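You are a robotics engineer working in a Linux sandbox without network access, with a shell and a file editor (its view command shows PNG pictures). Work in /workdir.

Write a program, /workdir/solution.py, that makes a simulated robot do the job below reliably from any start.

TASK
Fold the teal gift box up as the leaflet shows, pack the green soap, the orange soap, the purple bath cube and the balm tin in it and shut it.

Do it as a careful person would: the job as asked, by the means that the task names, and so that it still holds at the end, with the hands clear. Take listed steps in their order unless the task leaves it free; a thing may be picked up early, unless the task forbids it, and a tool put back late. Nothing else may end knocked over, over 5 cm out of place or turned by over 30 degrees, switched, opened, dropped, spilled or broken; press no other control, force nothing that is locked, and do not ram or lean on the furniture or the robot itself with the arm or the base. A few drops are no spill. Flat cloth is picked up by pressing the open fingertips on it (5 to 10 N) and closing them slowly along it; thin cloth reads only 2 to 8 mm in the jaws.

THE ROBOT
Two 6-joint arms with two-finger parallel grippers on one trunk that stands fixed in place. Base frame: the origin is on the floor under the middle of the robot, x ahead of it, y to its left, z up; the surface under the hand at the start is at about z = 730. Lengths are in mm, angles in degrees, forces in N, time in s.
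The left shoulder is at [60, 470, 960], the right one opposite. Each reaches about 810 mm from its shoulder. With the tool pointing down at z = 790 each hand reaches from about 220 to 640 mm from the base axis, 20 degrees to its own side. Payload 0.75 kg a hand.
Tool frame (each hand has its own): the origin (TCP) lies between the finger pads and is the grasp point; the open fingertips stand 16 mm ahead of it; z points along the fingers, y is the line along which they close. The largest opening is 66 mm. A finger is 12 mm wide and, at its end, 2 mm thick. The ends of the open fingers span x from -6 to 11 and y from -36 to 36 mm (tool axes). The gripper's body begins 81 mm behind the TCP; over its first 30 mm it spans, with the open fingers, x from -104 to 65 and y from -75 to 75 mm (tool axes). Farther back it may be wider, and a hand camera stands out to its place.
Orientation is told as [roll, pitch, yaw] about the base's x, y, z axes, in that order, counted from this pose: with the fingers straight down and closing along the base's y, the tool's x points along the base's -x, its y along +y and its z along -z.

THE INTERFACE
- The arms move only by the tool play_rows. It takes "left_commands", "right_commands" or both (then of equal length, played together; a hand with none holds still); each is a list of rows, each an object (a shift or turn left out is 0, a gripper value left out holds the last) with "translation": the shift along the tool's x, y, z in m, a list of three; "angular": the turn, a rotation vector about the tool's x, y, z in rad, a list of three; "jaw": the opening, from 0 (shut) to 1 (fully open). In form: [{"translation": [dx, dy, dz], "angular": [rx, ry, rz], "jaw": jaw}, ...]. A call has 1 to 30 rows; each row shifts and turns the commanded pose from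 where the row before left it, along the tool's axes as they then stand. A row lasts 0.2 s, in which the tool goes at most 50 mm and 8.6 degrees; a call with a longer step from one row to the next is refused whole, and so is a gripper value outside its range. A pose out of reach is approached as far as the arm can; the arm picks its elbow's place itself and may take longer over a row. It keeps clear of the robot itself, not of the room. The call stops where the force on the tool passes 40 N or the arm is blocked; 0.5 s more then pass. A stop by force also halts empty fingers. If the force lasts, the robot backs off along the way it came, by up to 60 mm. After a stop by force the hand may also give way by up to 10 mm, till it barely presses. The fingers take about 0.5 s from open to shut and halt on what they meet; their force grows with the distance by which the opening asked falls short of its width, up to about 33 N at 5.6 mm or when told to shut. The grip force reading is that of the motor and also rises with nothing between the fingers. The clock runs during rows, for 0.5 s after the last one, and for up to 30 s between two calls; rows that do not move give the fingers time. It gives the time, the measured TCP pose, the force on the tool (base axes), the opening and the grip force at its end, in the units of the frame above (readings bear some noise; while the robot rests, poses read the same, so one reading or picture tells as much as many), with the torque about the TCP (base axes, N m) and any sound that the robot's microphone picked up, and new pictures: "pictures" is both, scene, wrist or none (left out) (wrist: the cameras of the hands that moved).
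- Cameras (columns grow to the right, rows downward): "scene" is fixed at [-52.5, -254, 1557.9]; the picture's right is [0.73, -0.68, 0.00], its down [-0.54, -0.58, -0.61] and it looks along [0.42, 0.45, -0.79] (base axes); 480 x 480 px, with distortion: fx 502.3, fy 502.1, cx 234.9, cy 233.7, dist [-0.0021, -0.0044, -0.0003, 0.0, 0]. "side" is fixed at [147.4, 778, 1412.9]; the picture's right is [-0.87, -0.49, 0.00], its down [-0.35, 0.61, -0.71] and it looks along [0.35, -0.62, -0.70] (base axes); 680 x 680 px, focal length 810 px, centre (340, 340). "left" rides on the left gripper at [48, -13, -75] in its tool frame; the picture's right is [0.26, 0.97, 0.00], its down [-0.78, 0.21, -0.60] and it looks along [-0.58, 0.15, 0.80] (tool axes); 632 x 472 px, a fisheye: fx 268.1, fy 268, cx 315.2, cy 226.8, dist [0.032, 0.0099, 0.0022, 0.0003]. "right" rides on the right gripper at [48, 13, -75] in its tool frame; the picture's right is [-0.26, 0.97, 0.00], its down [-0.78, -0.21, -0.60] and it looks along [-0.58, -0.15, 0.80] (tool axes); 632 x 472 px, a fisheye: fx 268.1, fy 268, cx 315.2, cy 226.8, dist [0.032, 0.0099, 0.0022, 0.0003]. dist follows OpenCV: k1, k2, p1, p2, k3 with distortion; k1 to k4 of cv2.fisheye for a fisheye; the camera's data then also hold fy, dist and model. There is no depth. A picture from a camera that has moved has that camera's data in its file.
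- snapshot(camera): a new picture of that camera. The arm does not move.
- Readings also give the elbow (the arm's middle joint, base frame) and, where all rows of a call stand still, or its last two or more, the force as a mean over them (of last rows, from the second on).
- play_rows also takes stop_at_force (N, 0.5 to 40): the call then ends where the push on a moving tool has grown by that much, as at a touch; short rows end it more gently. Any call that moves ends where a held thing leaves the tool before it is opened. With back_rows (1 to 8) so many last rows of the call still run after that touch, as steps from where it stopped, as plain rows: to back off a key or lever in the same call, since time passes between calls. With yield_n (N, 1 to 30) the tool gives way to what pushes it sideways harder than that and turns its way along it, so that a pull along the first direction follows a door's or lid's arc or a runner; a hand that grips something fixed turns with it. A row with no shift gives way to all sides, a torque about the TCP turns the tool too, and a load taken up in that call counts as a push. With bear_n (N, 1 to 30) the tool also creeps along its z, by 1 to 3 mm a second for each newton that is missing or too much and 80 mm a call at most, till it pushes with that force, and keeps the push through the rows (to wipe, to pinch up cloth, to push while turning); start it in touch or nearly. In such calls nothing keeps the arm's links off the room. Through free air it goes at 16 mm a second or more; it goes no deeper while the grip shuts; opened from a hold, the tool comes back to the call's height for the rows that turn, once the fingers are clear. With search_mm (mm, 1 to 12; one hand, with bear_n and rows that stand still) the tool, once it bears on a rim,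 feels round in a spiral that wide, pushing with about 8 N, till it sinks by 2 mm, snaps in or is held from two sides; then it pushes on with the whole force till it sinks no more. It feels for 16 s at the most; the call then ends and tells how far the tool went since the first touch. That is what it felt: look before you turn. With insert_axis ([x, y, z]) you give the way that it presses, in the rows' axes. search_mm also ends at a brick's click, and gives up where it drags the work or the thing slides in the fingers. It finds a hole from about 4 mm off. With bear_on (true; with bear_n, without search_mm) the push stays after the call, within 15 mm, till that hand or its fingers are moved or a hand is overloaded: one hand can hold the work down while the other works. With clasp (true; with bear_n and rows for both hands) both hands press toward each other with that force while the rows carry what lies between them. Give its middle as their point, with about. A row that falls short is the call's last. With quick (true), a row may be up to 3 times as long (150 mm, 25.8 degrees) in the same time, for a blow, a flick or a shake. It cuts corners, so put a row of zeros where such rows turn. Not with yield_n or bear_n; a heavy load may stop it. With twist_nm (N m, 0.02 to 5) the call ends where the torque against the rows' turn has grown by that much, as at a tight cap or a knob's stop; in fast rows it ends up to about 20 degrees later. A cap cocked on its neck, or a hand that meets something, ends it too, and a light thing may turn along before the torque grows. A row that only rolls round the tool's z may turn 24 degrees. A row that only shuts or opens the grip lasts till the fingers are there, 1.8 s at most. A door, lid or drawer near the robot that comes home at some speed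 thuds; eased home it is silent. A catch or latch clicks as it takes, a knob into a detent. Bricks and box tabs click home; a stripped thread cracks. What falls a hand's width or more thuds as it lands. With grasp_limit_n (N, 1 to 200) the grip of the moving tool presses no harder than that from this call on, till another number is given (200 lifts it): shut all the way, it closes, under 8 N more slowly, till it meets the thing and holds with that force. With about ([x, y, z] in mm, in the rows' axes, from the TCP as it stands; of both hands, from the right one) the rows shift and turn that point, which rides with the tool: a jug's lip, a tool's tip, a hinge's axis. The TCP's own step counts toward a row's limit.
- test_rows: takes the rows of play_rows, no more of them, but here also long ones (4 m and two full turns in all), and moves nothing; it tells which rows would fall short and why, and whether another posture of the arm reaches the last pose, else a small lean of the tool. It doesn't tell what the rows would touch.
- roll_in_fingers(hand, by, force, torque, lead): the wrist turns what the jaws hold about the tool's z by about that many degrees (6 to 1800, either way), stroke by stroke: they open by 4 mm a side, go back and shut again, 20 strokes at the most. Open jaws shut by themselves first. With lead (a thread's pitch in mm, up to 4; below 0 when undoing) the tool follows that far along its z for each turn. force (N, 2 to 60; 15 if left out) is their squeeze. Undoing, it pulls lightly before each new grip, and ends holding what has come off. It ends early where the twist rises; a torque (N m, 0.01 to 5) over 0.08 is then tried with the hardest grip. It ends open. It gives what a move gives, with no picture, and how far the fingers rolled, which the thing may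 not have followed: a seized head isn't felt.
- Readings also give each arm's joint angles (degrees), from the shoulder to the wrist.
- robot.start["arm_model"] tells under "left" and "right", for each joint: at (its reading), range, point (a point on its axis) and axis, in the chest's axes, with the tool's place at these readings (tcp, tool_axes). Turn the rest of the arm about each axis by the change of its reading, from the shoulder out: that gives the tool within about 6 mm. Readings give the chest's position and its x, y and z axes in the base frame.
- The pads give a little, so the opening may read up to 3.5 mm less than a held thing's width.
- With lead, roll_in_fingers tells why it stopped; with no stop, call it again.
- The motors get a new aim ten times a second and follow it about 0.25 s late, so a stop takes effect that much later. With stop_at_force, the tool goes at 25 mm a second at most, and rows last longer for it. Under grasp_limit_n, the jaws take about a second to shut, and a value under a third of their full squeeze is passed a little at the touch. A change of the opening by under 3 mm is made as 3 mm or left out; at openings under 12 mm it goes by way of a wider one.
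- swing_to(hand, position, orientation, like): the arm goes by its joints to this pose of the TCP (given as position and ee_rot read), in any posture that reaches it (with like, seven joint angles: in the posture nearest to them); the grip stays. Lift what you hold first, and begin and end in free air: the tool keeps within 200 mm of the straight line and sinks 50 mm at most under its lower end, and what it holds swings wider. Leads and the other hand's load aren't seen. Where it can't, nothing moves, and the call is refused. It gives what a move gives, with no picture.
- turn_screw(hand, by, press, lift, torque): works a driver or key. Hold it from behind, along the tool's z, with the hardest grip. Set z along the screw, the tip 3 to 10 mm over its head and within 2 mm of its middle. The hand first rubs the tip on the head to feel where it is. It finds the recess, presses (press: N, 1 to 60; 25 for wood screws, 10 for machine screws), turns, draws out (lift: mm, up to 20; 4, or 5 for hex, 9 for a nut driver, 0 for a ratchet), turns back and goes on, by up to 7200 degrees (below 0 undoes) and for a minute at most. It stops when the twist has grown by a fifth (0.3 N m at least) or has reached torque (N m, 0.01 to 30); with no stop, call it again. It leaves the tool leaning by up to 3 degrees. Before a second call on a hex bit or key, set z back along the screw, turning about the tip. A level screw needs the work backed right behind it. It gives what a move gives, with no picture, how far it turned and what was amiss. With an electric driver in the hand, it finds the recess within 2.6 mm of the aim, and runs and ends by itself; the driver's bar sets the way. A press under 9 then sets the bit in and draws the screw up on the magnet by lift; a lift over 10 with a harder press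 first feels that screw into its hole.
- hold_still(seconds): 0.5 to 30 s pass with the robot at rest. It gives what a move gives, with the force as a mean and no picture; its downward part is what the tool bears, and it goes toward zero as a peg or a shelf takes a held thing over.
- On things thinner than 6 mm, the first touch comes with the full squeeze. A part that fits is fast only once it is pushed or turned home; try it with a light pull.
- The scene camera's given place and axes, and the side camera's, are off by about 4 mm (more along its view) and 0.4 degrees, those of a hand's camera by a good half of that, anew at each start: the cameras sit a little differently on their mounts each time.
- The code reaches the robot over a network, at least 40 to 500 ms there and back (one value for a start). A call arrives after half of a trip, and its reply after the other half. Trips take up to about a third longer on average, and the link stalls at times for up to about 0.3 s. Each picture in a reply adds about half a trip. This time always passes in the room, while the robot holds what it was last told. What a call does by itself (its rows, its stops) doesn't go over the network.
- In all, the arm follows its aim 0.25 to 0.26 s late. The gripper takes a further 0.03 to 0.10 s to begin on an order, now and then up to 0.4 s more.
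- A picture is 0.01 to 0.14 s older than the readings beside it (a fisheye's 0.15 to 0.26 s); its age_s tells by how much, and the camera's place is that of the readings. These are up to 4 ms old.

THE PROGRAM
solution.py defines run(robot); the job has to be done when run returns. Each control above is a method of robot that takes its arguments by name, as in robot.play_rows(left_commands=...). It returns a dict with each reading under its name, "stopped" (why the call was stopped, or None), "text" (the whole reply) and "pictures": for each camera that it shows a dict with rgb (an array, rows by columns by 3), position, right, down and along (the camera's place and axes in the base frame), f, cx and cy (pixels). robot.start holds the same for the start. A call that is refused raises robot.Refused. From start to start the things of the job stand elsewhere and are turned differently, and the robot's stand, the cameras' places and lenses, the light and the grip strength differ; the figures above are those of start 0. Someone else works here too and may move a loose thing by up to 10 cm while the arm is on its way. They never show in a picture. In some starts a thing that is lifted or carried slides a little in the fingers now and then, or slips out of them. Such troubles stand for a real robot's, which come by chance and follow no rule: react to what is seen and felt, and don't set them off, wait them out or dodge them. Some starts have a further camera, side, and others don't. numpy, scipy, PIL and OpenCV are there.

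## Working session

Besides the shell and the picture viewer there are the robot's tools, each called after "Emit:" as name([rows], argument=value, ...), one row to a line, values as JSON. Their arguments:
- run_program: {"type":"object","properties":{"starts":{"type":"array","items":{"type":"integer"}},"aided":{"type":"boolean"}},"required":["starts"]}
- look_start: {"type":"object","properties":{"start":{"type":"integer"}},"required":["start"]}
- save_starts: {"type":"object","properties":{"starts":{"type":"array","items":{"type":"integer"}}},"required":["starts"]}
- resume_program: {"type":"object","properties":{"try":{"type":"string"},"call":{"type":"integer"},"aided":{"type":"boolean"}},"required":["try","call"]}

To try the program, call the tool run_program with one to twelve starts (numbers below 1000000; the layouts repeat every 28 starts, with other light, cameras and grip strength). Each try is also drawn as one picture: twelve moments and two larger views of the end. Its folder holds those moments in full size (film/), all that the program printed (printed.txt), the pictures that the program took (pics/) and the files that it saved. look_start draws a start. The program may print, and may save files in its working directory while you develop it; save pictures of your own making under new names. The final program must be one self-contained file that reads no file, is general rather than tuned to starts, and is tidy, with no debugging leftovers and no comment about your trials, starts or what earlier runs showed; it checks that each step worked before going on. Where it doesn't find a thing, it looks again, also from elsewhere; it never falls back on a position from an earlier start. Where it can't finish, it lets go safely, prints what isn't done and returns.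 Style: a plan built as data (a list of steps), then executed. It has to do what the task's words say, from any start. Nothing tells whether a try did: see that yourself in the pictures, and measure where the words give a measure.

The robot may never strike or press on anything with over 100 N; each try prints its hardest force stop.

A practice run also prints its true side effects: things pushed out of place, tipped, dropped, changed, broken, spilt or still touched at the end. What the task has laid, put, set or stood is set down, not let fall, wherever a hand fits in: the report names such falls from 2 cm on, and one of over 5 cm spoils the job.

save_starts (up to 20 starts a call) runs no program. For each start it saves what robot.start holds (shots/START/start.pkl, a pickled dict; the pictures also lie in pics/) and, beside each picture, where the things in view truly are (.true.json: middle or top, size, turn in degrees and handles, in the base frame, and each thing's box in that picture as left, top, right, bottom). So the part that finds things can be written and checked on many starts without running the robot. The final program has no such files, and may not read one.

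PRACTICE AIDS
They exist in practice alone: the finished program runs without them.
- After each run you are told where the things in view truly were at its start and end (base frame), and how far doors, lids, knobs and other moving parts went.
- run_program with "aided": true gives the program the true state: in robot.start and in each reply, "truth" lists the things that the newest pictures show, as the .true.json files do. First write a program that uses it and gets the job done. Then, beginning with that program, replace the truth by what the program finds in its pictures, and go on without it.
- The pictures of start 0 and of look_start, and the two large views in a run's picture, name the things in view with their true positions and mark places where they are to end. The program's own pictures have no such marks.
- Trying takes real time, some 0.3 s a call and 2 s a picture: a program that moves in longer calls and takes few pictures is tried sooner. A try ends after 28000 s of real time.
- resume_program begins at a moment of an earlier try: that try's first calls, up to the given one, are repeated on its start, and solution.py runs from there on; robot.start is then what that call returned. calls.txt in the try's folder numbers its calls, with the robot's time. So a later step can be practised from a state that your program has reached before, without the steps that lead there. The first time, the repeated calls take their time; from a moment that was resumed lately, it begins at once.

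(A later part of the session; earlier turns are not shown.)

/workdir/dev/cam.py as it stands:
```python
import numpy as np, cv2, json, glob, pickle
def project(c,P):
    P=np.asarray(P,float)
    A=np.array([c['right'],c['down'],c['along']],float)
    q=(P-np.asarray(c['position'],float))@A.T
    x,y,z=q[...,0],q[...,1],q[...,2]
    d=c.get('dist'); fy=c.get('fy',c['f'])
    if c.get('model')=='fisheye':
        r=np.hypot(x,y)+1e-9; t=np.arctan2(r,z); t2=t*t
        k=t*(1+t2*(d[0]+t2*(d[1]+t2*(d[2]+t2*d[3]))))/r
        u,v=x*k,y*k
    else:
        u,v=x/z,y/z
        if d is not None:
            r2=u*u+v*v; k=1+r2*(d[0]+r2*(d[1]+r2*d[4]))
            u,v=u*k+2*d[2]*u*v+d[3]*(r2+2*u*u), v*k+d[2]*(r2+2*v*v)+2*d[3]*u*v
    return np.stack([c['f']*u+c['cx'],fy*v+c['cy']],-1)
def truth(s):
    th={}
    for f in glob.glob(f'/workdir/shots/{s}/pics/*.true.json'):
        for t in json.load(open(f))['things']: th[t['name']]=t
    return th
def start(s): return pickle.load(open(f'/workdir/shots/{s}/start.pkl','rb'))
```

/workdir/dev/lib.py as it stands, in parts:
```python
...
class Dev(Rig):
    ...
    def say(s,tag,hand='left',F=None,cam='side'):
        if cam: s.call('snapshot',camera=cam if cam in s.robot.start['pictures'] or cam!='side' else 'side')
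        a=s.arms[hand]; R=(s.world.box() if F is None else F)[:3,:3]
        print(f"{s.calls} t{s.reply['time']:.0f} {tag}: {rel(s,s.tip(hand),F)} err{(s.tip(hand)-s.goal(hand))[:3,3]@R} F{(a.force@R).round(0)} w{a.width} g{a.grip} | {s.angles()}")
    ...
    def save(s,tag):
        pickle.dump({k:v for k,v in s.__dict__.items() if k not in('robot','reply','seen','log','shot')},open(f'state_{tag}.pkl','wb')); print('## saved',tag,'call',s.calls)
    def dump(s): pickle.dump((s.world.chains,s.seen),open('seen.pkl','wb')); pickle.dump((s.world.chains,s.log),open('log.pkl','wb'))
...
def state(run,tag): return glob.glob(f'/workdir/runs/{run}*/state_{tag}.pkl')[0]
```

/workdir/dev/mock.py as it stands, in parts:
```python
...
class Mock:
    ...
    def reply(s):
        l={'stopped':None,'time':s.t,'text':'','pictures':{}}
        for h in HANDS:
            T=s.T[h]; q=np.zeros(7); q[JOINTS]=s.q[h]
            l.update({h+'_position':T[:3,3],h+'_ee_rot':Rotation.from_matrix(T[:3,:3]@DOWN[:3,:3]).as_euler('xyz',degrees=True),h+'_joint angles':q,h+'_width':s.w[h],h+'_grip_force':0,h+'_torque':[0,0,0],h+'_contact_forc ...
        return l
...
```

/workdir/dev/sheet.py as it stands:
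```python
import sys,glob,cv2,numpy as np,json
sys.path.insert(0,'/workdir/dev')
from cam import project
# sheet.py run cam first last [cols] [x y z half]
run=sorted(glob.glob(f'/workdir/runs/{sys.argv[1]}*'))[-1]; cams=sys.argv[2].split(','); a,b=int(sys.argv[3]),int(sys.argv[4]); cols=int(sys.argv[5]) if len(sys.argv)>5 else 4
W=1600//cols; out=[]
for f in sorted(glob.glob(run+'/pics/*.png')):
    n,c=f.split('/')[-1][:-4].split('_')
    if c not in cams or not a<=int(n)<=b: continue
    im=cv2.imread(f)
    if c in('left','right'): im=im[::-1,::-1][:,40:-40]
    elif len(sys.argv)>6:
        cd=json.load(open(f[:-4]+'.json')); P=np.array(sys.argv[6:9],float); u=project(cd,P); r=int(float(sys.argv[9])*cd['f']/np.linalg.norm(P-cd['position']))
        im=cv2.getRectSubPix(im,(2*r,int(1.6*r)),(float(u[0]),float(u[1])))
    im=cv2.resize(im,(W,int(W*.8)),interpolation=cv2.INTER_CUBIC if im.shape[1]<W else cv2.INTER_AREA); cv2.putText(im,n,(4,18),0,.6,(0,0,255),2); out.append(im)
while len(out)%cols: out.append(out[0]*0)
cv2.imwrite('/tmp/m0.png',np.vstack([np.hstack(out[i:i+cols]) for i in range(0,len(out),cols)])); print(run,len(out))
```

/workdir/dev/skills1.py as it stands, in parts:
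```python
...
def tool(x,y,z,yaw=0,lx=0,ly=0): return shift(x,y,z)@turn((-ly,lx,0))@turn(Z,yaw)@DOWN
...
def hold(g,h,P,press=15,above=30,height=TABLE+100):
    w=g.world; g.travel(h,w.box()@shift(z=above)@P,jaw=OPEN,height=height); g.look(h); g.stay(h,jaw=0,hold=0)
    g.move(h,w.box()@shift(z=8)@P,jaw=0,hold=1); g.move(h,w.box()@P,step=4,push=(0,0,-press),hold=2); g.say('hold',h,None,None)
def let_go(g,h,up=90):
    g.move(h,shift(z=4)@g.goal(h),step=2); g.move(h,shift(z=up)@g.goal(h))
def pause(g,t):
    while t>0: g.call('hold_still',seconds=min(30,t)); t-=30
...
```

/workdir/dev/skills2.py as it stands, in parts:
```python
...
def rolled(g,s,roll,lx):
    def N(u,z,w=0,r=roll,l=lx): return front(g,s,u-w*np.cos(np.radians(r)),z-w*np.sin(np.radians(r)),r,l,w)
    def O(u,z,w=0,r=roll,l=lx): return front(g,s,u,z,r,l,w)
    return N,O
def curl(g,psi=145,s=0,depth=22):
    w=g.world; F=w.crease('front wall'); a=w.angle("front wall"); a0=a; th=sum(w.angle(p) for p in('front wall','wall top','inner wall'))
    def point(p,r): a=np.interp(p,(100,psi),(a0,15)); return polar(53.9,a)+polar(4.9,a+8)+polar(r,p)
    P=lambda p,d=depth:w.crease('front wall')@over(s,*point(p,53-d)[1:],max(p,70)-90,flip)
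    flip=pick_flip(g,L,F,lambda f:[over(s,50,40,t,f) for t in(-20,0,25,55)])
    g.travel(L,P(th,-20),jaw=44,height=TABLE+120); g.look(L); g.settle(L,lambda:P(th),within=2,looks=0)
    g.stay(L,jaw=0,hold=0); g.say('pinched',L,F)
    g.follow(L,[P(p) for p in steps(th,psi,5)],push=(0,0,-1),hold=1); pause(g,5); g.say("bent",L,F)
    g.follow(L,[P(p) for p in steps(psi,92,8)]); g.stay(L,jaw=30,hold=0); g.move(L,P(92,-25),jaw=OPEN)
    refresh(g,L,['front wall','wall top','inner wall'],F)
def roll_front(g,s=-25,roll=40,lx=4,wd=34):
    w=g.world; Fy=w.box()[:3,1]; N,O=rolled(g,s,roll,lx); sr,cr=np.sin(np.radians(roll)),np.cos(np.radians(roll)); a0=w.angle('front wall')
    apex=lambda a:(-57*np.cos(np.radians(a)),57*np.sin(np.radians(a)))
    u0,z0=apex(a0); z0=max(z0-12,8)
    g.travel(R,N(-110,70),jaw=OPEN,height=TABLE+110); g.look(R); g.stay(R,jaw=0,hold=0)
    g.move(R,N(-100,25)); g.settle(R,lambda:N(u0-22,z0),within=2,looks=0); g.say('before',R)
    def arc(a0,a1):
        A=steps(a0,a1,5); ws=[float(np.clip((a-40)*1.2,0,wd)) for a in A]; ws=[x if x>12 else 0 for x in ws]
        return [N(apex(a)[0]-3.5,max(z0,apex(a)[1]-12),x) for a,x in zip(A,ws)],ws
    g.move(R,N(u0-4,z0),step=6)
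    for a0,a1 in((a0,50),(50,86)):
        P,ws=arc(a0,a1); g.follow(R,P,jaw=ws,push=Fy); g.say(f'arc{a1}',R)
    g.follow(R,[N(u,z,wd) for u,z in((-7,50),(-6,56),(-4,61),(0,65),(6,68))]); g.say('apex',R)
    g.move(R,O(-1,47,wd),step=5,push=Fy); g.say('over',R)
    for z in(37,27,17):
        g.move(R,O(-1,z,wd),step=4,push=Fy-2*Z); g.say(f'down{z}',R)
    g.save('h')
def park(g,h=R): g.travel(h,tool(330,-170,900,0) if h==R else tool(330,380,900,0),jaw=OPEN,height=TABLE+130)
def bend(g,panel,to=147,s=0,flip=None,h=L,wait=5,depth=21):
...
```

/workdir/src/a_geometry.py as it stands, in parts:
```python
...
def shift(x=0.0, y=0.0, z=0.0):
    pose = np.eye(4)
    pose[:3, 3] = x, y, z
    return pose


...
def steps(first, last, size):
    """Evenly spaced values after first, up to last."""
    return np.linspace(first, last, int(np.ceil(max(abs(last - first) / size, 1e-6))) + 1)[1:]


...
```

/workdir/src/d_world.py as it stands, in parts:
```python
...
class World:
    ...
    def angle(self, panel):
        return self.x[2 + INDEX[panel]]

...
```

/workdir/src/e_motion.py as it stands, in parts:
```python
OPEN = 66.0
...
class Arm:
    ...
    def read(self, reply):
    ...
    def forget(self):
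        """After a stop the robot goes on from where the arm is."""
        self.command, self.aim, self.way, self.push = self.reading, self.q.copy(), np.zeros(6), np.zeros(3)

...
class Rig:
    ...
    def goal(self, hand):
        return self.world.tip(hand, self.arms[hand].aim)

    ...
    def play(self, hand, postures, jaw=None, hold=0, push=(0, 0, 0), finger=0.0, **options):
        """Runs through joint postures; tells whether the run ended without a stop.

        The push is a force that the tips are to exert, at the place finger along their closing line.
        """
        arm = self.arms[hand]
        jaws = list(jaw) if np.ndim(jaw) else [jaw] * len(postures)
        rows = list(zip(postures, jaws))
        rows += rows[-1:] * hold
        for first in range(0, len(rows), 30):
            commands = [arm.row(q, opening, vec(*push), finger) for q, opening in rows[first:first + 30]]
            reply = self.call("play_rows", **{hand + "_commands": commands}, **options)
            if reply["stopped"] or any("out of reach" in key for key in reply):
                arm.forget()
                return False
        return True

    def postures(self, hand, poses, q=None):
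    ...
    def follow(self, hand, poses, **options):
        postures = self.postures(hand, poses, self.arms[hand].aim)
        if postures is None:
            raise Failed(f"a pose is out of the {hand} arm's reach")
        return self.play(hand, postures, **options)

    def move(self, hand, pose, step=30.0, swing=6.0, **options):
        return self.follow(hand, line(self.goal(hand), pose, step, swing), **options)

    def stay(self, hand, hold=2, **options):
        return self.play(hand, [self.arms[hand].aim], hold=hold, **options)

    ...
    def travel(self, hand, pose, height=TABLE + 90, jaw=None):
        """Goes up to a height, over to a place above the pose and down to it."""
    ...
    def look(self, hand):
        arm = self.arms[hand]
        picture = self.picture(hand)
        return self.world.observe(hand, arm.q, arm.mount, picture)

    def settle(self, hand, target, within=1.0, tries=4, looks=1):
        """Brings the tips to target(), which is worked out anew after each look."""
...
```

```bash
cd /workdir && python3 - <<'EOF'
s=open('/workdir/src/e_motion.py').read()
s=s.replace("""            if reply["stopped"] or any("out of reach" in key for key in reply):
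                arm.forget()
                return False
""","""            if reply["stopped"] or any("out of reach" in key for key in reply):
                for halted in self.arms.values() if reply["stopped"] else [arm]:
                    halted.forget()
                return False
""")
open('/workdir/src/e_motion.py','w').write(s)
s=open('/workdir/dev/skills2.py').read()
s=s.replace("np.interp(p,(100,psi),(a0,15))","np.interp(p,(105,psi-10),(a0,2))").replace("steps(psi,92,8)","steps(psi,110,6)").replace("g.stay(L,jaw=30,hold=0); g.move(L,P(92,-25),jaw=OPEN)","g.stay(L,jaw=22,hold=0); g.move(L,P(110,-25)); g.move(L,shift(z=30)@P(100,-30),jaw=OPEN)")
a=s.index('def roll_front'); b=s.index('def park')
s=s[:a]+'''def roll_front(g,s=-25,roll=44,lx=4,wd=50,up=77):
    w=g.world; Fy=w.box()[:3,1]; N,O=rolled(g,s,roll,lx); a0=w.angle('front wall'); rad=np.radians
    apex=lambda a:(-58*np.cos(rad(a)),58*np.sin(rad(a)))
    u0,z0=apex(a0); z0=max(z0-12,8)
    g.travel(R,N(-110,70),jaw=OPEN,height=TABLE+110); g.look(R); g.stay(R,jaw=0,hold=0)
    g.move(R,N(-100,25)); g.settle(R,lambda:N(u0-22,z0),within=2,looks=0); g.say('before',R)
    A=steps(a0,up-5,4); ws=[float(np.clip((a-38)*1.6,0,wd)) for a in A]; ws=[x if x>12 else 0 for x in ws]
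    g.move(R,N(u0-4,z0),step=6)
    g.follow(R,[N(apex(a)[0]-1,max(z0,apex(a)[1]-10),x) for a,x in zip(A,ws)],jaw=ws,push=Fy); g.say('pushed',R)
    g.follow(R,[N(u,z,wd) for u,z in((-19,52),(-19,60),(-19,68),(-14,75),(-6,80),(3,83))],jaw=wd,hold=1); g.say('apex',R)
    uo=lambda z,a:-z/np.tan(rad(a))-.75
    g.move(R,O(uo(46,up),46,wd),step=5,push=Fy,hold=1); g.say('over',R)
    def pose(phi):
        a=np.interp(phi,(-60,-10),(86,up)); rho=np.interp(phi,(-70,-30,0,30),(31,32,35,42)); r=np.interp(phi,(-70,-30,0),(20,34,roll)); l=np.interp(phi,(-70,0),(-20,lx))
        un,zn=vec(*apex(a))+(rho*np.cos(rad(phi))-2*np.sin(rad(phi)),rho*np.sin(rad(phi))+2*np.cos(rad(phi)))
        zo=25
        for _ in range(4): x=(un-uo(zo,a))/np.cos(rad(r)); zo=zn-x*np.sin(rad(r))
        return O(uo(zo,a),zo,x,r,l),x
    for p0,p1 in((30,5),(5,-20),(-20,-45),(-45,-68)):
        P,ws=zip(*[pose(p) for p in steps(p0,p1,5)]); g.follow(R,P,jaw=list(ws),push=-2*Z,hold=1); g.say(f'down{p1}',R)
    g.save('h')
'''+s[b:]
open('/workdir/dev/skills2.py','w').write(s)
EOF
cat > solution.py <<'EOF'
import sys; sys.path.insert(0,'/workdir/dev')
from skills2 import *
def run(robot):
    g=Dev(robot,state('026','f')); w=g.world
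    try:
        curl(g)
        hold(g,L,tool(0,25,.75,90,0,26),press=11,above=75); g.save('g')
        roll_front(g)
        g.stay(R,jaw=0,hold=3); g.say('shut',R)
    finally: g.dump()
EOF
python3 dev/mock.py 19 runs/026_start19/state_f.pkl 2>&1| cut -c1-110 | tail -12
```

```text
397 t28 hold: [ -5.2  28.8 -12.1] [ 1.3 24.9 90.2] err[ -5.2   3.8 -12.8] F[0. 0. 0.] w0.0 g0.0 | (rs=83) (ls=
## saved g call 397
404 t36 before: [ -25.  -133.3   13.7] [44.1  3.4  1.5] err[0.  0.6 0.6] F[0. 0. 0.] w0.0 g0.0 | (rs=83) (ls=8
407 t41 pushed: [-27.4 -95.3  29.4] [44.2  3.9  2. ] err[-3.   1.2  1.6] F[0. 0. 0.] w50.0 g0.0 | (rs=83) (ls=
409 t43 apex: [-26.8 -74.8  65.9] [43.9  3.9  1.9] err[-2.4 -0.2  0.3] F[0. 0. 0.] w50.0 g0.0 | (rs=83) (ls=84
411 t44 over: [-27.3 -52.4  64.5] [44.1  3.8  1.9] err[-2.9  0.6  1.2] F[0. 0. 0.] w50.0 g0.0 | (rs=83) (ls=84
413 t46 down5: [-26.2 -53.2  43. ] [43.8  3.8  1.7] err[-1.7 -1.  -3.7] F[0. 0. 0.] w42.98413700834156 g0.0 | 
415 t48 down-20: [-28.1 -55.8  31.7] [36.3 -2.3 -0.4] err[-2.8 -3.4 -5.6] F[0. 0. 0.] w33.41663678671382 g0.0 
417 t50 down-45: [-27.5 -56.8  25.4] [ 27.9 -10.7  -2.5] err[-1.9 -3.8 -5.6] F[0. 0. 0.] w23.64438266491679 g0
419 t52 down-68: [-27.  -60.   22.3] [ 20.3 -18.6  -3.3] err[-1.7 -3.8 -5.2] F[0. 0. 0.] w12.784481683850059 g
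## saved h call 419
421 t53 shut: [-26.3 -57.5  27.4] [ 21.  -18.8  -3.4] err[-0.9 -1.4 -0.2] F[0. 0. 0.] w0.0 g0.0 | (rs=83) (ls=
```

Emit:
resume_program(try="026_start19", call=375, aided=true)

```text
start 19: the program ran to its end; ended at 672 s after 45 calls; force stops 0; side effects: gift box is still touched; gift box front is still touched; gift box roll is still touched; gift box inner is still touched; picture: runs/027_start19/film.png
truly, at the start (base frame, mm): teal gift box middle [380.0, 225.0, 731.0], turned -8.0 degrees; green soap middle [463.0, -88.0, 747.0], turned -146.0 degrees; teal gift box inside top [380.0, 226.0, 732.0], turned -8.0 degrees; orange soap middle [346.0, -58.0, 747.0], turned -153.0 degrees; purple bath cube middle [388.0, -131.0, 747.0], turned -144.0 degrees; balm tin middle [421.0, -15.0, 747.0], turned -150.0 degrees; teal gift box front wall middle [368.0, 139.0, 731.0], turned to -0.0 degrees (shut 90.0, open 0.0); teal gift box wall top middle [364.0, 110.0, 731.0], turned to -0.0 degrees (shut 90.0, open 0.0); teal gift box inner wall middle [360.0, 81.0, 731.0], turned to 0.0 degrees (shut 90.0, open 0.0); teal gift box right front ear middle [485.0, 123.0, 731.0], turned to -0.0 degrees (shut 90.0, open 0.0); teal gift box right side middle [497.0, 209.0, 731.0], turned to -0.0 degrees (shut 90.0, open 0.0); teal gift box left front ear middle [251.0, 155.0, 731.0], turned to -0.0 degrees (shut 90.0, open 0.0); teal gift box left side middle [263.0, 241.0, 731.0], turned to -0.0 degrees (shut 90.0, open 0.0); teal gift box back wall middle [392.0, 311.0, 731.0], turned to -0.0 degrees (shut 90.0, open 0.0); bamboo soap board middle [404.0, -73.0, 734.0], turned -150.0 degrees; teal gift box right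 back ear middle [508.0, 294.0, 731.0], turned to 0.0 degrees (shut 90.0, open 0.0)
truly, at the end (base frame, mm): teal gift box middle [341.0, 208.0, 731.0], turned -6.0 degrees; green soap middle [463.0, -88.0, 747.0], turned -146.0 degrees; teal gift box inside top [341.0, 209.0, 732.0], turned -6.0 degrees; orange soap middle [346.0, -58.0, 747.0], turned -153.0 degrees; purple bath cube middle [388.0, -131.0, 747.0], turned -144.0 degrees; balm tin middle [421.0, -15.0, 747.0], turned -150.0 degrees; teal gift box wall top middle [334.0, 150.0, 787.0], turned to 32.6 degrees (shut 90.0, open 0.0); teal gift box inner wall middle [335.0, 158.0, 763.0], turned to 132.7 degrees (shut 90.0, open 0.0); teal gift box left front ear middle [272.0, 158.0, 758.0], turned to 89.9 degrees (shut 90.0, open 0.0); teal gift box front wall middle [334.0, 149.0, 758.0], turned to 90.4 degrees (shut 90.0, open 0.0); teal gift box back wall middle [350.0, 294.0, 731.0], turned to -0.3 degrees (shut 90.0, open 0.0); teal gift box right back ear middle [410.0, 260.0, 759.0], turned to 86.3 degrees (shut 90.0, open 0.0); teal gift box left back ear middle [285.0, 274.0, 759.0], turned to 86.7 degrees (shut 90.0, open 0.0); teal gift box left side middle [250.0, 218.0, 758.0], turned to 88.7 degrees (shut 90.0, open 0.0); teal gift box right front ear middle [396.0, 144.0, 758.0], turned to 89.9 degrees (shut 90.0, open 0.0); teal gift box right side middle [432.0, 198.0, 758.0], turned to 88.7 degrees (shut 90.0, open 0.0)
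truly, parts that move: teal gift box front wall turns from 90 (shut) to 0 (open) degrees: -0 at the start, -0 to 90.4 on the way, 90.4 at the end; teal gift box wall top turns from 90 (shut) to 0 (open) degrees: -0 at the start, -0.8 to 32.6 on the way, 32.6 at the end; teal gift box inner wall turns from 90 (shut) to 0 (open) degrees: 0 at the start, 0 to 132.9 on the way, 132.7 at the end; teal gift box right front ear turns from 90 (shut) to 0 (open) degrees: -0 at the start, -0 to 91.1 on the way, 89.9 at the end; teal gift box right side turns from 90 (shut) to 0 (open) degrees: -0 at the start, -0 to 88.7 on the way, 88.7 at the end; teal gift box left front ear turns from 90 (shut) to 0 (open) degrees: -0 at the start, -0 to 89.9 on the way, 89.9 at the end; teal gift box left side turns from 90 (shut) to 0 (open) degrees: -0 at the start, -0 to 88.7 on the way, 88.7 at the end; teal gift box back wall turns from 90 (shut) to 0 (open) degrees: -0 at the start, -1.2 to 1.3 on the way, -0.3 at the end
=1) box 335 208 731 y-5 t0
386 t628 bent: [-2.4 36.8 26.1] [-55.5  -0.5 179.8] err[-3.   3.1  5.8] F[-0.  1.  4.] w0.7 g25.5 | rs=83 ls=84 rfe=86 lfe=87 rbe=86 lbe=87 fw=8 wt=11 iw=128 bw=-1 (llw=1) box 337 210 732 y-5 t1
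392 t633 released: [ -0.   40.3 143.5] [-10.3  -0.4 179.5] err[-0.3  1.9  4.6] F[ 7. -8. -0.] w65.5 g0.0 | rs=83 ls=84 rfe=86 lfe=87 rbe=86 lbe=87 fw=21 wt=3 iw=75 (bw=-1) (llw=1) box 337 209 731 y-6 t0
397 t643 hold: [ 1.8 22.2  4.2] [-0.8 26.2 88.8] err[ 1.7 -2.8  3.4] F[-7.  4. 18.] w0.0 g21.0 | rs=83 ls=84 rfe=86 lfe=87 rbe=86 lbe=87 fw=21 (wt=3) iw=75 (llw=1) box 337 209 731 y-6 t0
## saved g call 397
403 t651 before: [ -23.2 -135.8    8.5] [43.8  3.5  1.2] err[ 1.7  0.2 -0.3] F[-3. -9.  6.] w0.0 g20.3 | rs=83 ls=84 rfe=86 lfe=87 rbe=86 lbe=87 fw=21 wt=3 iw=75 (llw=1) box 339 208 731 y-6 t0
406 t656 pushed: [-23.2 -97.8  26.1] [43.6  3.5  1.4] err[ 1.1 -1.2 -1.7] F[ -4. -11.   4.] w50.3 g0.1 | rs=83 ls=84 rfe=86 lfe=87 rbe=86 lbe=87 fw=71 wt=2 iw=74 (llw=1) box 340 209 731 y-6 t0
408 t659 apex: [-23.1 -76.2  63.2] [43.8  3.5  1.6] err[ 1.2 -1.5 -2.4] F[ -4. -13.   4.] w50.7 g0.0 | rs=83 ls=84 rfe=87 lfe=87 rbe=86 lbe=87 fw=58 wt=3 iw=82 (llw=1) box 340 209 731 y-6 t0
410 t661 over: [-22.3 -54.1  61.2] [43.5  3.4  1.4] err[ 2.  -1.1 -2.2] F[ -7. -16.   5.] w50.7 g0.1 | rs=83 ls=84 rfe=88 lfe=88 rbe=86 lbe=87 fw=78 wt=3 iw=76 (llw=1) box 340 209 731 y-6 t0
412 t663 down5: [-23.3 -52.4  43.9] [43.6  3.6  1.4] err[ 1.1 -0.1 -2.8] F[ -4. -11.   7.] w44.0 g0.2 | rs=84 ls=84 rfe=91 lfe=88 rbe=86 lbe=87 fw=81 wt=5 iw=98 (llw=1) box 340 209 731 y-6 t0
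!! 413 stopped in row 6 (right hand): the held thing left the tool; the commanded pose is now the measured one {}
414 t666 down-20: [-22.9 -52.9  35.1] [37.1 -2.5 -1. ] err[0. 0. 0.] F[3. 8. 0.] w31.8 g0.4 | rs=87 ls=87 rfe=89 lfe=89 rbe=86 lbe=87 fw=88 wt=8 iw=120 (llw=1) box 341 208 731 y-6 t0
416 t668 down-45: [-24.7 -55.2  36.3] [ 28.8 -11.1  -2.6] err[ 0.8 -2.3  5.4] F[ -3. -19.   5.] w24.1 g0.4 | rs=88 ls=88 rfe=90 lfe=90 rbe=86 lbe=87 fw=89 wt=9 iw=129 (llw=1) box 340 207 731 y-6 t0
418 t670 down-68: [-24.5 -57.1  34.5] [ 21.5 -19.1  -3.6] err[ 0.9 -1.   7. ] F[-0.  3.  6.] w14.1 g5.3 | rs=88 ls=88 rfe=90 lfe=90 rbe=86 lbe=87 fw=90 wt=25 iw=133 (llw=1) box 341 208 731 y-6 t0
## saved h call 418
420 t672 shut: [-24.6 -58.1  34. ] [ 21.1 -19.3  -3.2] err[ 0.8 -2.   6.5] F[ -3. -15.   3.] w11.8 g25.3 | rs=89 ls=89 rfe=90 lfe=90 rbe=86 lbe=87 fw=90 wt=32 iw=133 (llw=1) box 341 208 731 y-6 t0
```

```bash
cd /workdir && ls runs/027_start19/pics | grep side.png | tail -9 | tr '\n' ' '; python3 dev/sheet.py 027 side 460 9999 4 335 170 770 120
```

```text
461_side.png 464_side.png 466_side.png 468_side.png 470_side.png 472_side.png 474_side.png 476_side.png 478_side.png /workdir/runs/027_start19 12
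```

View /tmp/m0.png

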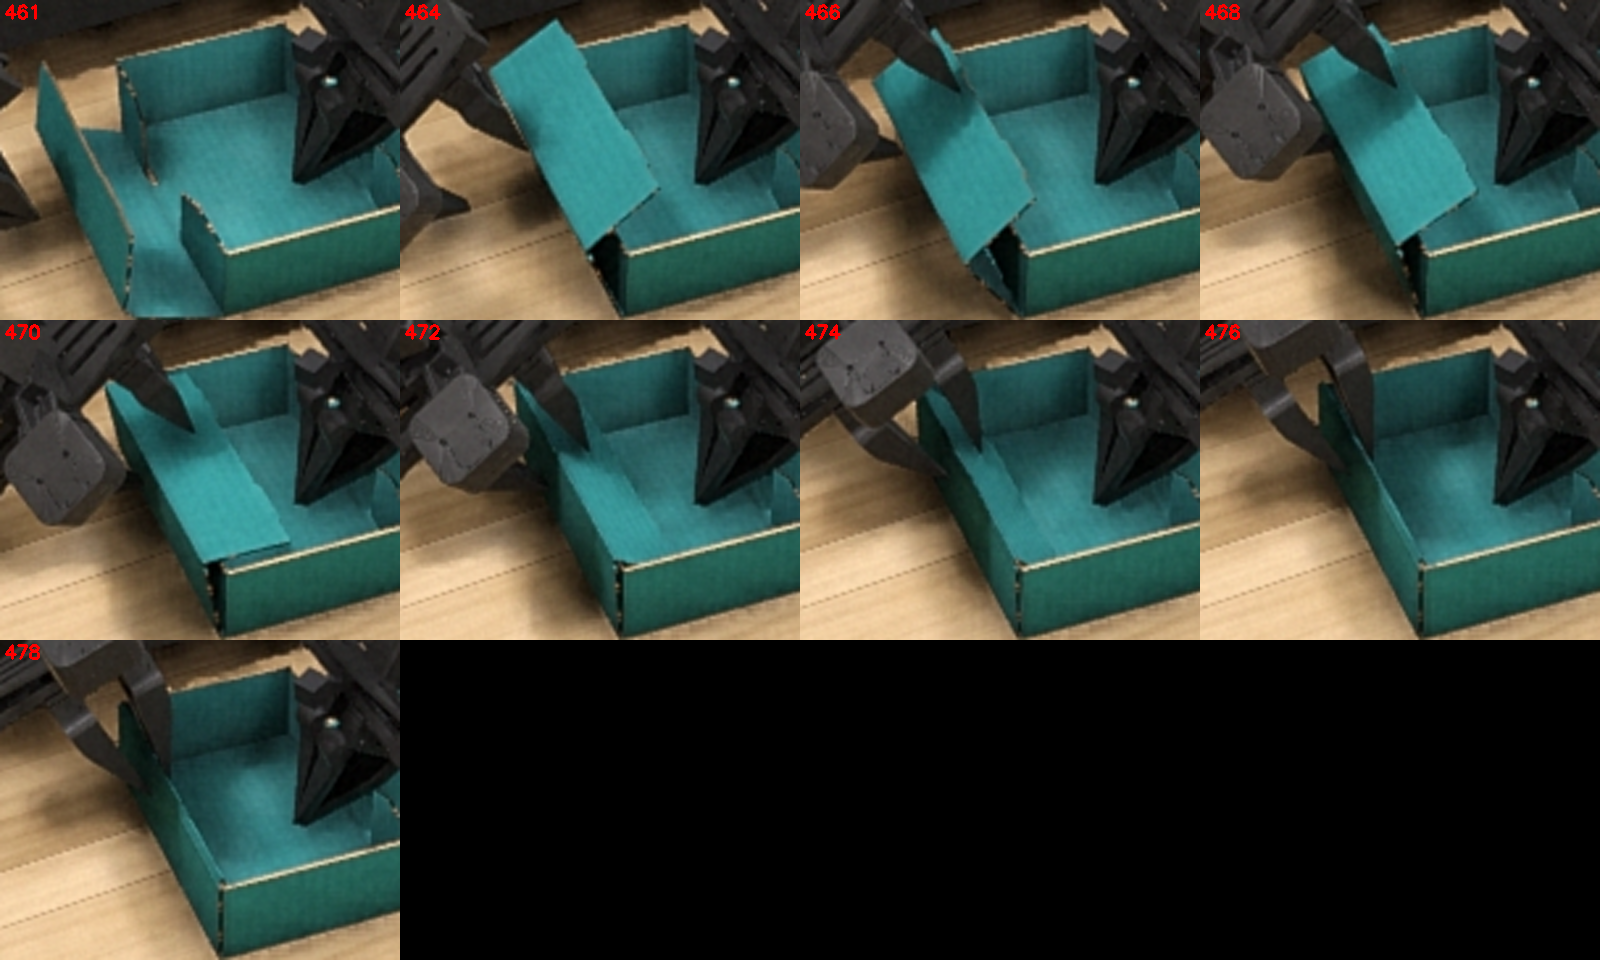

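```bash
cd /workdir && cat >> dev/skills2.py <<'EOF'
def lock_front(g,s=-25,pull=55):
    w=g.world; N,O=rolled(g,s,20,-20)
    g.stay(R,jaw=0,hold=2); let_go(g,L,120); g.say('left gone',R)
    B=w.box(); T=g.goal(R); g.move(R,shift(*(-pull*B[:3,1]))@T,step=8,push=-2*Z,hold=1); w.x[:2]-=pull*B[:2,1]; g.say('pulled',R)
    for r in(10,0):
        g.move(R,O(-.75,24,6,r,-20),swing=3,push=-3*Z,hold=2); g.say(f'roll {r}',R)
    pause(g,3); g.say('held',R); g.save('i')
EOF
cat > solution.py <<'EOF'
import sys; sys.path.insert(0,'/workdir/dev')
from skills2 import *
def run(robot):
    g=Dev(robot,state('027','h')); w=g.world
    try:
        lock_front(g)
        P=tool(45,-57.2,56,0,20,0)
        g.travel(L,w.box()@shift(z=25)@P,jaw=0,height=TABLE+120); g.look(L); g.move(L,w.box()@shift(z=5)@P,hold=1); g.say('above')
        for f in(4,10,18):
            g.move(L,w.box()@P,push=-f*Z,hold=2); g.say(f'press {f}')
        let_go(g,L,60); g.stay(R,jaw=30,hold=2); g.say('open',R)
    finally: g.dump()
EOF
python3 dev/mock.py 19 runs/027_start19/state_h.pkl 2>&1| cut -c1-110 | tail -12
```

```text
  File "/workdir/solution.py", line 6, in run
    lock_front(g)
    ~~~~~~~~~~^^^
  File "/workdir/dev/skills2.py", line 61, in lock_front
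    g.move(R,O(-.75,24,6,r,-20),swing=3,push=-3*Z,hold=2); g.say(f'roll {r}',R)
    ~~~~~~^^^^^^^^^^^^^^^^^^^^^^^^^^^^^^^^^^^^^^^^^^^^^^^
  File "/workdir/src/e_motion.py", line 129, in move
    return self.follow(hand, line(self.goal(hand), pose, step, swing), **options)
           ~~~~~~~~~~~^^^^^^^^^^^^^^^^^^^^^^^^^^^^^^^^^^^^^^^^^^^^^^^^^^^^^^^^^^^
  File "/workdir/src/e_motion.py", line 125, in follow
    raise Failed(f"a pose is out of the {hand} arm's reach")
lib.Failed: a pose is out of the right arm's reach
```

```bash
cd /workdir && sed -i 's/pull=55/pull=65/; s/for r in(10,0):/for r in(12,3):/' dev/skills2.py && python3 dev/mock.py 19 runs/027_start19/state_h.pkl 2>&1| cut -c1-110 | tail -4
```

```text
436 t16 press 4: [ 42.7 -56.9  50.8] [ 0.4 20.2 -0.2] err[-2.3  0.3 -5.2] F[0. 0. 0.] w66.0 g0.0 | (rs=88) (ls
438 t17 press 10: [ 41.3 -54.4  43.4] [ 1.  20.5 -0.1] err[ -3.7   2.8 -12.6] F[0. 0. 0.] w66.0 g0.0 | (rs=88)
440 t18 press 18: [ 39.3 -51.   33.7] [ 1.9 20.9  0.2] err[ -5.7   6.2 -22.3] F[0. 0. 0.] w66.0 g0.0 | (rs=88)
444 t22 open: [-29.  -57.6  24.4] [  2.7 -19.4   0.2] err[-4.  -0.2  0.2] F[0. 0. 0.] w30.0 g0.0 | (rs=88) (ls
```

Emit:
resume_program(try="027_start19", call=418, aided=true)

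```text
start 19: the program ran to its end; ended at 700 s after 26 calls; force stops 2, the hardest at 40 N; side effects: gift box inner is still touched; picture: runs/028_start19/film.png
truly, at the start (base frame, mm): teal gift box middle [380.0, 225.0, 731.0], turned -8.0 degrees; green soap middle [463.0, -88.0, 747.0], turned -146.0 degrees; teal gift box inside top [380.0, 226.0, 732.0], turned -8.0 degrees; orange soap middle [346.0, -58.0, 747.0], turned -153.0 degrees; purple bath cube middle [388.0, -131.0, 747.0], turned -144.0 degrees; balm tin middle [421.0, -15.0, 747.0], turned -150.0 degrees; teal gift box front wall middle [368.0, 139.0, 731.0], turned to -0.0 degrees (shut 90.0, open 0.0); teal gift box wall top middle [364.0, 110.0, 731.0], turned to -0.0 degrees (shut 90.0, open 0.0); teal gift box inner wall middle [360.0, 81.0, 731.0], turned to 0.0 degrees (shut 90.0, open 0.0); teal gift box right front ear middle [485.0, 123.0, 731.0], turned to -0.0 degrees (shut 90.0, open 0.0); teal gift box right side middle [497.0, 209.0, 731.0], turned to -0.0 degrees (shut 90.0, open 0.0); teal gift box left front ear middle [251.0, 155.0, 731.0], turned to -0.0 degrees (shut 90.0, open 0.0); teal gift box left side middle [263.0, 241.0, 731.0], turned to -0.0 degrees (shut 90.0, open 0.0); teal gift box back wall middle [392.0, 311.0, 731.0], turned to -0.0 degrees (shut 90.0, open 0.0); bamboo soap board middle [404.0, -73.0, 734.0], turned -150.0 degrees; teal gift box right back ear middle [508.0, 294.0, 731.0], turned to 0.0 degrees (shut 90.0, open 0.0)
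truly, at the end (base frame, mm): teal gift box middle [331.0, 139.0, 731.0], turned -4.0 degrees; green soap middle [463.0, -88.0, 747.0], turned -146.0 degrees; teal gift box inside top [331.0, 140.0, 732.0], turned -4.0 degrees; orange soap middle [346.0, -58.0, 747.0], turned -153.0 degrees; purple bath cube middle [388.0, -131.0, 747.0], turned -144.0 degrees; balm tin middle [421.0, -15.0, 747.0], turned -150.0 degrees; teal gift box inner wall middle [328.0, 97.0, 768.0], turned to 105.1 degrees (shut 90.0, open 0.0); teal gift box left front ear middle [265.0, 86.0, 758.0], turned to 89.5 degrees (shut 90.0, open 0.0); teal gift box wall top middle [327.0, 79.0, 787.0], turned to 37.7 degrees (shut 90.0, open 0.0); teal gift box front wall middle [327.0, 78.0, 758.0], turned to 87.6 degrees (shut 90.0, open 0.0); teal gift box left side middle [239.0, 145.0, 758.0], turned to 88.8 degrees (shut 90.0, open 0.0); teal gift box right front ear middle [389.0, 77.0, 758.0], turned to 89.5 degrees (shut 90.0, open 0.0); teal gift box left back ear middle [272.0, 202.0, 758.0], turned to 86.7 degrees (shut 90.0, open 0.0); teal gift box right side middle [422.0, 133.0, 758.0], turned to 88.8 degrees (shut 90.0, open 0.0); teal gift box right back ear middle [397.0, 195.0, 758.0], turned to 84.4 degrees (shut 90.0, open 0.0); teal gift box back wall middle [336.0, 225.0, 731.0], turned to 0.0 degrees (shut 90.0, open 0.0)
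truly, parts that move: teal gift box front wall turns from 90 (shut) to 0 (open) degrees: -0 at the start, -0 to 90.5 on the way, 87.6 at the end; teal gift box wall top turns from 90 (shut) to 0 (open) degrees: -0 at the start, -0 to 55.6 on the way, 37.7 at the end; teal gift box inner wall turns from 90 (shut) to 0 (open) degrees: 0 at the start, 0 to 132.9 on the way, 105.1 at the end; teal gift box right front ear turns from 90 (shut) to 0 (open) degrees: -0 at the start, -0 to 91.1 on the way, 89.5 at the end; teal gift box right side turns from 90 (shut) to 0 (open) degrees: -0 at the start, -0 to 88.9 on the way, 88.8 at the end; teal gift box left front ear turns from 90 (shut) to 0 (open) degrees: -0 at the start, -0 to 90 on the way, 89.5 at the end; teal gift box left side turns from 90 (shut) to 0 (open) degrees: -0 at the start, -0 to 88.9 on the way, 88.8 at the end; teal gift box back wall turns from 90 (shut) to 0 (open) degrees: -0 at the start, -2.5 to 1.1 on the way, 0 at the end
 0.4 -0.8  6.5] F[ 0. -1.  2.] w5.2 g25.6 | rs=89 ls=89 rfe=90 lfe=90 rbe=84 lbe=87 fw=90 wt=53 iw=126 bw=-2 (llw=1) box 338 222 754 y-3 t20
424 t678 pulled: [-27.3 -55.3  32. ] [ 21.7 -18.9  -3.5] err[-1.9  0.9  4.5] F[ 3. 16. -2.] w5.2 g26.0 | (rs=89) ls=89 rfe=90 lfe=90 rbe=84 lbe=87 fw=90 wt=54 iw=126 bw=-2 lid=-1 (llw=1) box 330 159 752 y-3 t21
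426 t680 roll 12: [-26.1 -58.3  33.3] [ 12.8 -19.7  -2.7] err[-1.  -0.9  8.6] F[ -2. -15.   6.] w5.2 g25.8 | (rs=89) ls=89 rfe=90 lfe=90 rbe=84 lbe=87 fw=90 wt=54 iw=126 bw=-2 lid=-1 (llw=1) box 333 153 744 y-5 t13
428 t682 roll 3: [-26.8 -56.8  33.6] [  3.7 -19.8  -0.4] err[-1.7  0.6  9.4] F[ -2. -16.   6.] w5.2 g25.9 | rs=89 ls=89 rfe=90 lfe=90 rbe=84 lbe=87 fw=90 wt=54 iw=125 bw=-2 (lid=-1) (llw=1) box 333 151 735 y-5 t4
430 t686 held: [-26.9 -56.8  33.6] [  3.6 -19.8  -0.4] err[-1.8  0.6  9.4] F[ -2. -13.   7.] w5.2 g25.8 | rs=89 ls=89 rfe=90 lfe=90 rbe=84 lbe=87 fw=90 wt=54 iw=126 bw=-2 (lid=-1) (llw=1) box 333 151 735 y-5 t4
## saved i call 430
  look 432 left 11 [335.2 155.9  -5.2] ([333.0, 151.0, 735.0], -5.0, 4)
434 t692 above: [ 46.4 -73.4  90.5] [-3.  18.5 -0.6] err[  1.3 -16.2  29.5] F[ 12. -16.  32.] w0.0 g20.4 | rs=89 ls=89 rfe=90 lfe=90 rbe=84 lbe=87 fw=90 wt=55 iw=124 bw=-2 (lid=-1) (llw=1) box 333 150 735 y-5 t4
436 t694 press 4: [ 47.1 -73.7  88.9] [-3.4 18.4 -0.6] err[  2.1 -16.5  32.9] F[ 1. -7. 35.] w0.0 g20.4 | rs=89 ls=89 rfe=90 lfe=90 rbe=84 lbe=87 fw=90 wt=56 iw=124 bw=-2 (lid=-1) (llw=1) box 332 150 734 y-5 t3
!! 437 stopped in row 3 (left hand): the force on the tool passed its limit at 40 N (the readings are from after the stop) (hand on the other arm); the commanded pose is now the measured one {}
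438 t695 press 10: [ 47.7 -75.2  92. ] [-4.  18.2 -0.5] err[0. 0. 0.] F[-1.  1.  7.] w0.0 g0.0 | rs=89 ls=89 rfe=90 lfe=90 rbe=84 lbe=87 fw=90 wt=56 iw=124 bw=-2 (lid=-1) (llw=1) box 332 150 735 y-5 t4
!! 439 stopped in row 4 (left hand): the force on the tool passed its limit at 40 N (the readings are from after the stop) (hand on the other arm); the commanded pose is now the measured one {}
440 t696 press 18: [ 49.7 -74.9  91.9] [-4.3 17.6 -0.1] err[0. 0. 0.] F[-1.  1.  8.] w0.0 g0.1 | rs=89 ls=89 rfe=90 lfe=90 rbe=84 lbe=87 fw=90 wt=55 iw=124 bw=-2 (lid=-1) (llw=1) box 332 150 734 y-5 t3
444 t700 open: [-30.9 -68.9  29.8] [  3.  -18.4   0.1] err[-0.1 -0.5 -0.2] F[ 5. 18. -2.] w30.0 g0.2 | rs=89 ls=89 rfe=90 lfe=90 rbe=84 lbe=87 fw=88 wt=38 iw=105 (lid=-1) (llw=1) box 331 139 731 y-4 t0
```

```bash
cd /workdir && cat > solution.py <<'EOF'
import sys; sys.path.insert(0,'/workdir/dev')
from skills2 import *
def run(robot):
    g=Dev(robot,state('028','i')); w=g.world
    try:
        g.arms['right'].jaw=1; g.stay(R,jaw=0,hold=3,grasp_limit_n=11,push=-3*Z); g.say('eased',R)
        T=g.goal(R)
        for f,dz in((12,0),(20,4),(20,10)):
            g.move(R,shift(z=-dz)@T,push=-f*Z,hold=3); g.say(f'push {f}',R)
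        g.move(R,g.tip(R),push=-2*Z,hold=2); g.arms['right'].jaw=1; g.stay(R,jaw=0,hold=3,grasp_limit_n=5,push=-2*Z); g.say('eased',R)
        best=None
        for yaw in(90,-90):
            P=tool(50,-57.2-10,56-3,yaw,0,50); T=w.box()@P
            if (T[:3,0]@Z)<0: best=P
        P=best
        g.travel(L,w.box()@shift(0,30,40)@P,jaw=0,height=TABLE+150); g.move(L,w.box()@shift(z=8)@P,hold=1); g.say('above')
        for f in(4,10,18):
            g.move(L,w.box()@P,push=-f*Z,hold=2); g.say(f'press {f}')
        g.move(L,shift(z=5)@g.tip(L),step=3,hold=1); g.move(L,shift(0,40,50)@g.goal(L)); g.stay(R,jaw=66,hold=2,grasp_limit_n=200); g.say('open',R)
        g.move(R,shift(-20,-50,70)@g.goal(R)); g.say('away',R)
    finally: g.dump()
EOF
python3 dev/mock.py 19 runs/028_start19/state_i.pkl 2>&1| cut -c1-110 | tail -4
```

```text
448 t19 press 10: [ 46.8 -64.5  41.2] [  0.1 -48.3 -90.7] err[ -3.2   2.7 -11.8] F[0. 0. 0.] w66.0 g0.0 | (rs=
450 t20 press 18: [ 42.  -59.   29.5] [ -0.7 -46.8 -90.5] err[ -8.    8.2 -23.5] F[0. 0. 0.] w66.0 g0.0 | (rs=
454 t25 open: [-41.7 -78.6 -25.3] [ -2.  -16.5   1.6] err[-4.5 -3.2 -2.3] F[0. 0. 0.] w66.0 g0.0 | (rs=89) (ls
456 t26 away: [ -54.1 -123.7   59.8] [  0.2 -17.3   1. ] err[-1.9  3.5 12.8] F[0. 0. 0.] w66.0 g0.0 | (rs=89) 
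```

Emit:
resume_program(try="028_start19", call=430, aided=true)

```text
start 19: the program ran to its end; ended at 714 s after 26 calls; force stops 0; side effects: none; picture: runs/029_start19/film.png
truly, at the start (base frame, mm): teal gift box middle [380.0, 225.0, 731.0], turned -8.0 degrees; green soap middle [463.0, -88.0, 747.0], turned -146.0 degrees; teal gift box inside top [380.0, 226.0, 732.0], turned -8.0 degrees; orange soap middle [346.0, -58.0, 747.0], turned -153.0 degrees; purple bath cube middle [388.0, -131.0, 747.0], turned -144.0 degrees; balm tin middle [421.0, -15.0, 747.0], turned -150.0 degrees; teal gift box front wall middle [368.0, 139.0, 731.0], turned to -0.0 degrees (shut 90.0, open 0.0); teal gift box wall top middle [364.0, 110.0, 731.0], turned to -0.0 degrees (shut 90.0, open 0.0); teal gift box inner wall middle [360.0, 81.0, 731.0], turned to 0.0 degrees (shut 90.0, open 0.0); teal gift box right front ear middle [485.0, 123.0, 731.0], turned to -0.0 degrees (shut 90.0, open 0.0); teal gift box right side middle [497.0, 209.0, 731.0], turned to -0.0 degrees (shut 90.0, open 0.0); teal gift box left front ear middle [251.0, 155.0, 731.0], turned to -0.0 degrees (shut 90.0, open 0.0); teal gift box left side middle [263.0, 241.0, 731.0], turned to -0.0 degrees (shut 90.0, open 0.0); teal gift box back wall middle [392.0, 311.0, 731.0], turned to -0.0 degrees (shut 90.0, open 0.0); bamboo soap board middle [404.0, -73.0, 734.0], turned -150.0 degrees; teal gift box right back ear middle [508.0, 294.0, 731.0], turned to 0.0 degrees (shut 90.0, open 0.0)
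truly, at the end (base frame, mm): teal gift box middle [325.0, 123.0, 731.0], turned -4.0 degrees; green soap middle [463.0, -88.0, 747.0], turned -146.0 degrees; teal gift box inside top [325.0, 124.0, 732.0], turned -4.0 degrees; orange soap middle [346.0, -58.0, 747.0], turned -153.0 degrees; purple bath cube middle [388.0, -131.0, 747.0], turned -144.0 degrees; balm tin middle [421.0, -15.0, 747.0], turned -150.0 degrees; teal gift box inner wall middle [320.0, 56.0, 785.0], turned to 74.8 degrees (shut 90.0, open 0.0); teal gift box wall top middle [318.0, 30.0, 776.0], turned to 38.3 degrees (shut 90.0, open 0.0); teal gift box left front ear middle [258.0, 69.0, 759.0], turned to 87.3 degrees (shut 90.0, open 0.0); teal gift box front wall middle [320.0, 47.0, 752.0], turned to 52.0 degrees (shut 90.0, open 0.0); teal gift box right side middle [417.0, 117.0, 758.0], turned to 86.3 degrees (shut 90.0, open 0.0); teal gift box right back ear middle [393.0, 178.0, 760.0], turned to 84.3 degrees (shut 90.0, open 0.0); teal gift box left side middle [233.0, 129.0, 758.0], turned to 88.0 degrees (shut 90.0, open 0.0); teal gift box right front ear middle [384.0, 60.0, 760.0], turned to 86.7 degrees (shut 90.0, open 0.0); teal gift box left back ear middle [266.0, 186.0, 759.0], turned to 86.6 degrees (shut 90.0, open 0.0); teal gift box back wall middle [331.0, 209.0, 731.0], turned to -0.0 degrees (shut 90.0, open 0.0)
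truly, parts that move: teal gift box front wall turns from 90 (shut) to 0 (open) degrees: -0 at the start, -0 to 90.5 on the way, 52 at the end; teal gift box wall top turns from 90 (shut) to 0 (open) degrees: -0 at the start, -0 to 77.5 on the way, 38.3 at the end; teal gift box inner wall turns from 90 (shut) to 0 (open) degrees: 0 at the start, 0 to 132.9 on the way, 74.8 at the end; teal gift box right front ear turns from 90 (shut) to 0 (open) degrees: -0 at the start, -0 to 89.3 on the way, 86.7 at the end; teal gift box right side turns from 90 (shut) to 0 (open) degrees: -0 at the start, -0 to 89 on the way, 86.3 at the end; teal gift box left front ear turns from 90 (shut) to 0 (open) degrees: -0 at the start, -0 to 90 on the way, 87.3 at the end; teal gift box left side turns from 90 (shut) to 0 (open) degrees: -0 at the start, -0 to 89 on the way, 88 at the end; teal gift box back wall turns from 90 (shut) to 0 (open) degrees: -0 at the start, -2.5 to -0 on the way, -0 at the end
resumed 430
432 t688 eased: [-26.9 -56.9  33.4] [  3.6 -19.8  -0.4] err[-1.8  0.5  9.2] F[ -3. -17.   6.] w5.5 g11.6 | rs=89 ls=89 (rfe=90) lfe=90 rbe=84 lbe=87 fw=90 wt=54 iw=125 bw=-2 lid=-1 (llw=1) box 333 150 735 y-5 t4
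434 t689 push 12: [-27.  -57.   33.3] [  3.4 -19.8  -0.4] err[-1.9  0.4  9.2] F[-0. -3. 15.] w5.5 g11.6 | rs=89 ls=89 (rfe=90) lfe=90 rbe=84 lbe=87 fw=90 wt=55 iw=125 bw=-2 lid=-1 (llw=1) box 333 150 735 y-5 t4
436 t691 push 20: [-28.8 -59.9  18.9] [  2.7 -19.   -0.3] err[-3.8 -2.6 -1.2] F[ 3. 12. 15.] w5.9 g10.2 | rs=89 ls=89 (rfe=90) lfe=90 rbe=84 lbe=87 fw=90 wt=55 iw=124 bw=-2 lid=-1 (llw=1) box 332 146 735 y-5 t4
438 t692 push 20: [-29.8 -60.8  12.5] [  2.4 -18.9  -0.1] err[-4.8 -3.5 -1.7] F[-2. -7. 17.] w5.9 g10.4 | rs=89 ls=89 (rfe=90) lfe=90 rbe=84 lbe=87 fw=90 wt=56 iw=124 bw=-2 lid=-1 (llw=1) box 331 145 734 y-5 t3
441 t695 eased: [-31.8 -64.7  14.1] [  1.3 -18.4   0.6] err[-2.  -3.9  1.7] F[-1. -9.  0.] w5.9 g5.7 | rs=89 ls=89 (rfe=90) lfe=90 rbe=84 lbe=87 fw=90 wt=55 iw=124 bw=-1 lid=-1 (llw=1) box 328 141 735 y-5 t1
444 t703 above: [ 51.8 -67.6  63.8] [  0.5 -50.  -90.5] err[ 1.8 -0.4  2.8] F[-9.  7.  5.] w0.0 g20.0 | rs=89 ls=89 (rfe=90) lfe=90 rbe=84 lbe=87 fw=90 wt=55 iw=124 bw=-1 (lid=-1) (llw=1) box 330 141 736 y-7 t3
446 t705 press 4: [ 54.5 -70.3  62.9] [  1.4 -50.5 -91. ] err[ 4.5 -3.1  9.9] F[-8.  7. 15.] w0.0 g20.6 | rs=89 ls=89 (rfe=90) lfe=90 rbe=84 lbe=87 fw=90 wt=56 iw=124 bw=-2 (lid=-1) (llw=1) box 331 141 739 y-7 t5
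448 t707 press 10: [ 53.3 -71.2  61.8] [  2.2 -50.2 -92.1] err[ 3.3 -4.   8.8] F[-1.  3. 19.] w0.0 g20.3 | rs=89 ls=89 (rfe=90) lfe=90 rbe=84 lbe=87 fw=90 wt=58 iw=122 bw=-2 (lid=-1) (llw=1) box 330 140 738 y-7 t5
450 t708 press 18: [ 53.6 -70.5  60.7] [  2.7 -49.8 -92.7] err[ 3.6 -3.3  7.7] F[ 0. -1. 23.] w0.0 g20.3 | rs=89 ls=89 (rfe=90) lfe=90 rbe=84 lbe=87 fw=90 wt=78 iw=103 bw=-2 (lid=-1) (llw=1) box 330 140 737 y-7 t5
454 t713 open: [-31.7 -65.   14. ] [  1.4 -18.4   0.6] err[-2.  -4.1  1.6] F[ 1.  4. -4.] w65.9 g0.1 | rs=89 ls=89 rfe=89 lfe=89 rbe=84 lbe=87 fw=85 wt=46 iw=85 (lid=-1) (llw=1) box 328 133 731 y-5 t0
456 t714 away: [ -45.7 -112.    82.6] [  2.3 -18.8   0.4] err[-1.   0.6  0.1] F[ 4. 17. -2.] w65.9 g0.2 | rs=86 ls=88 rfe=87 lfe=87 rbe=84 lbe=87 fw=52 wt=38 iw=75 (lid=-1) (llw=1) box 325 123 731 y-4 t0
```

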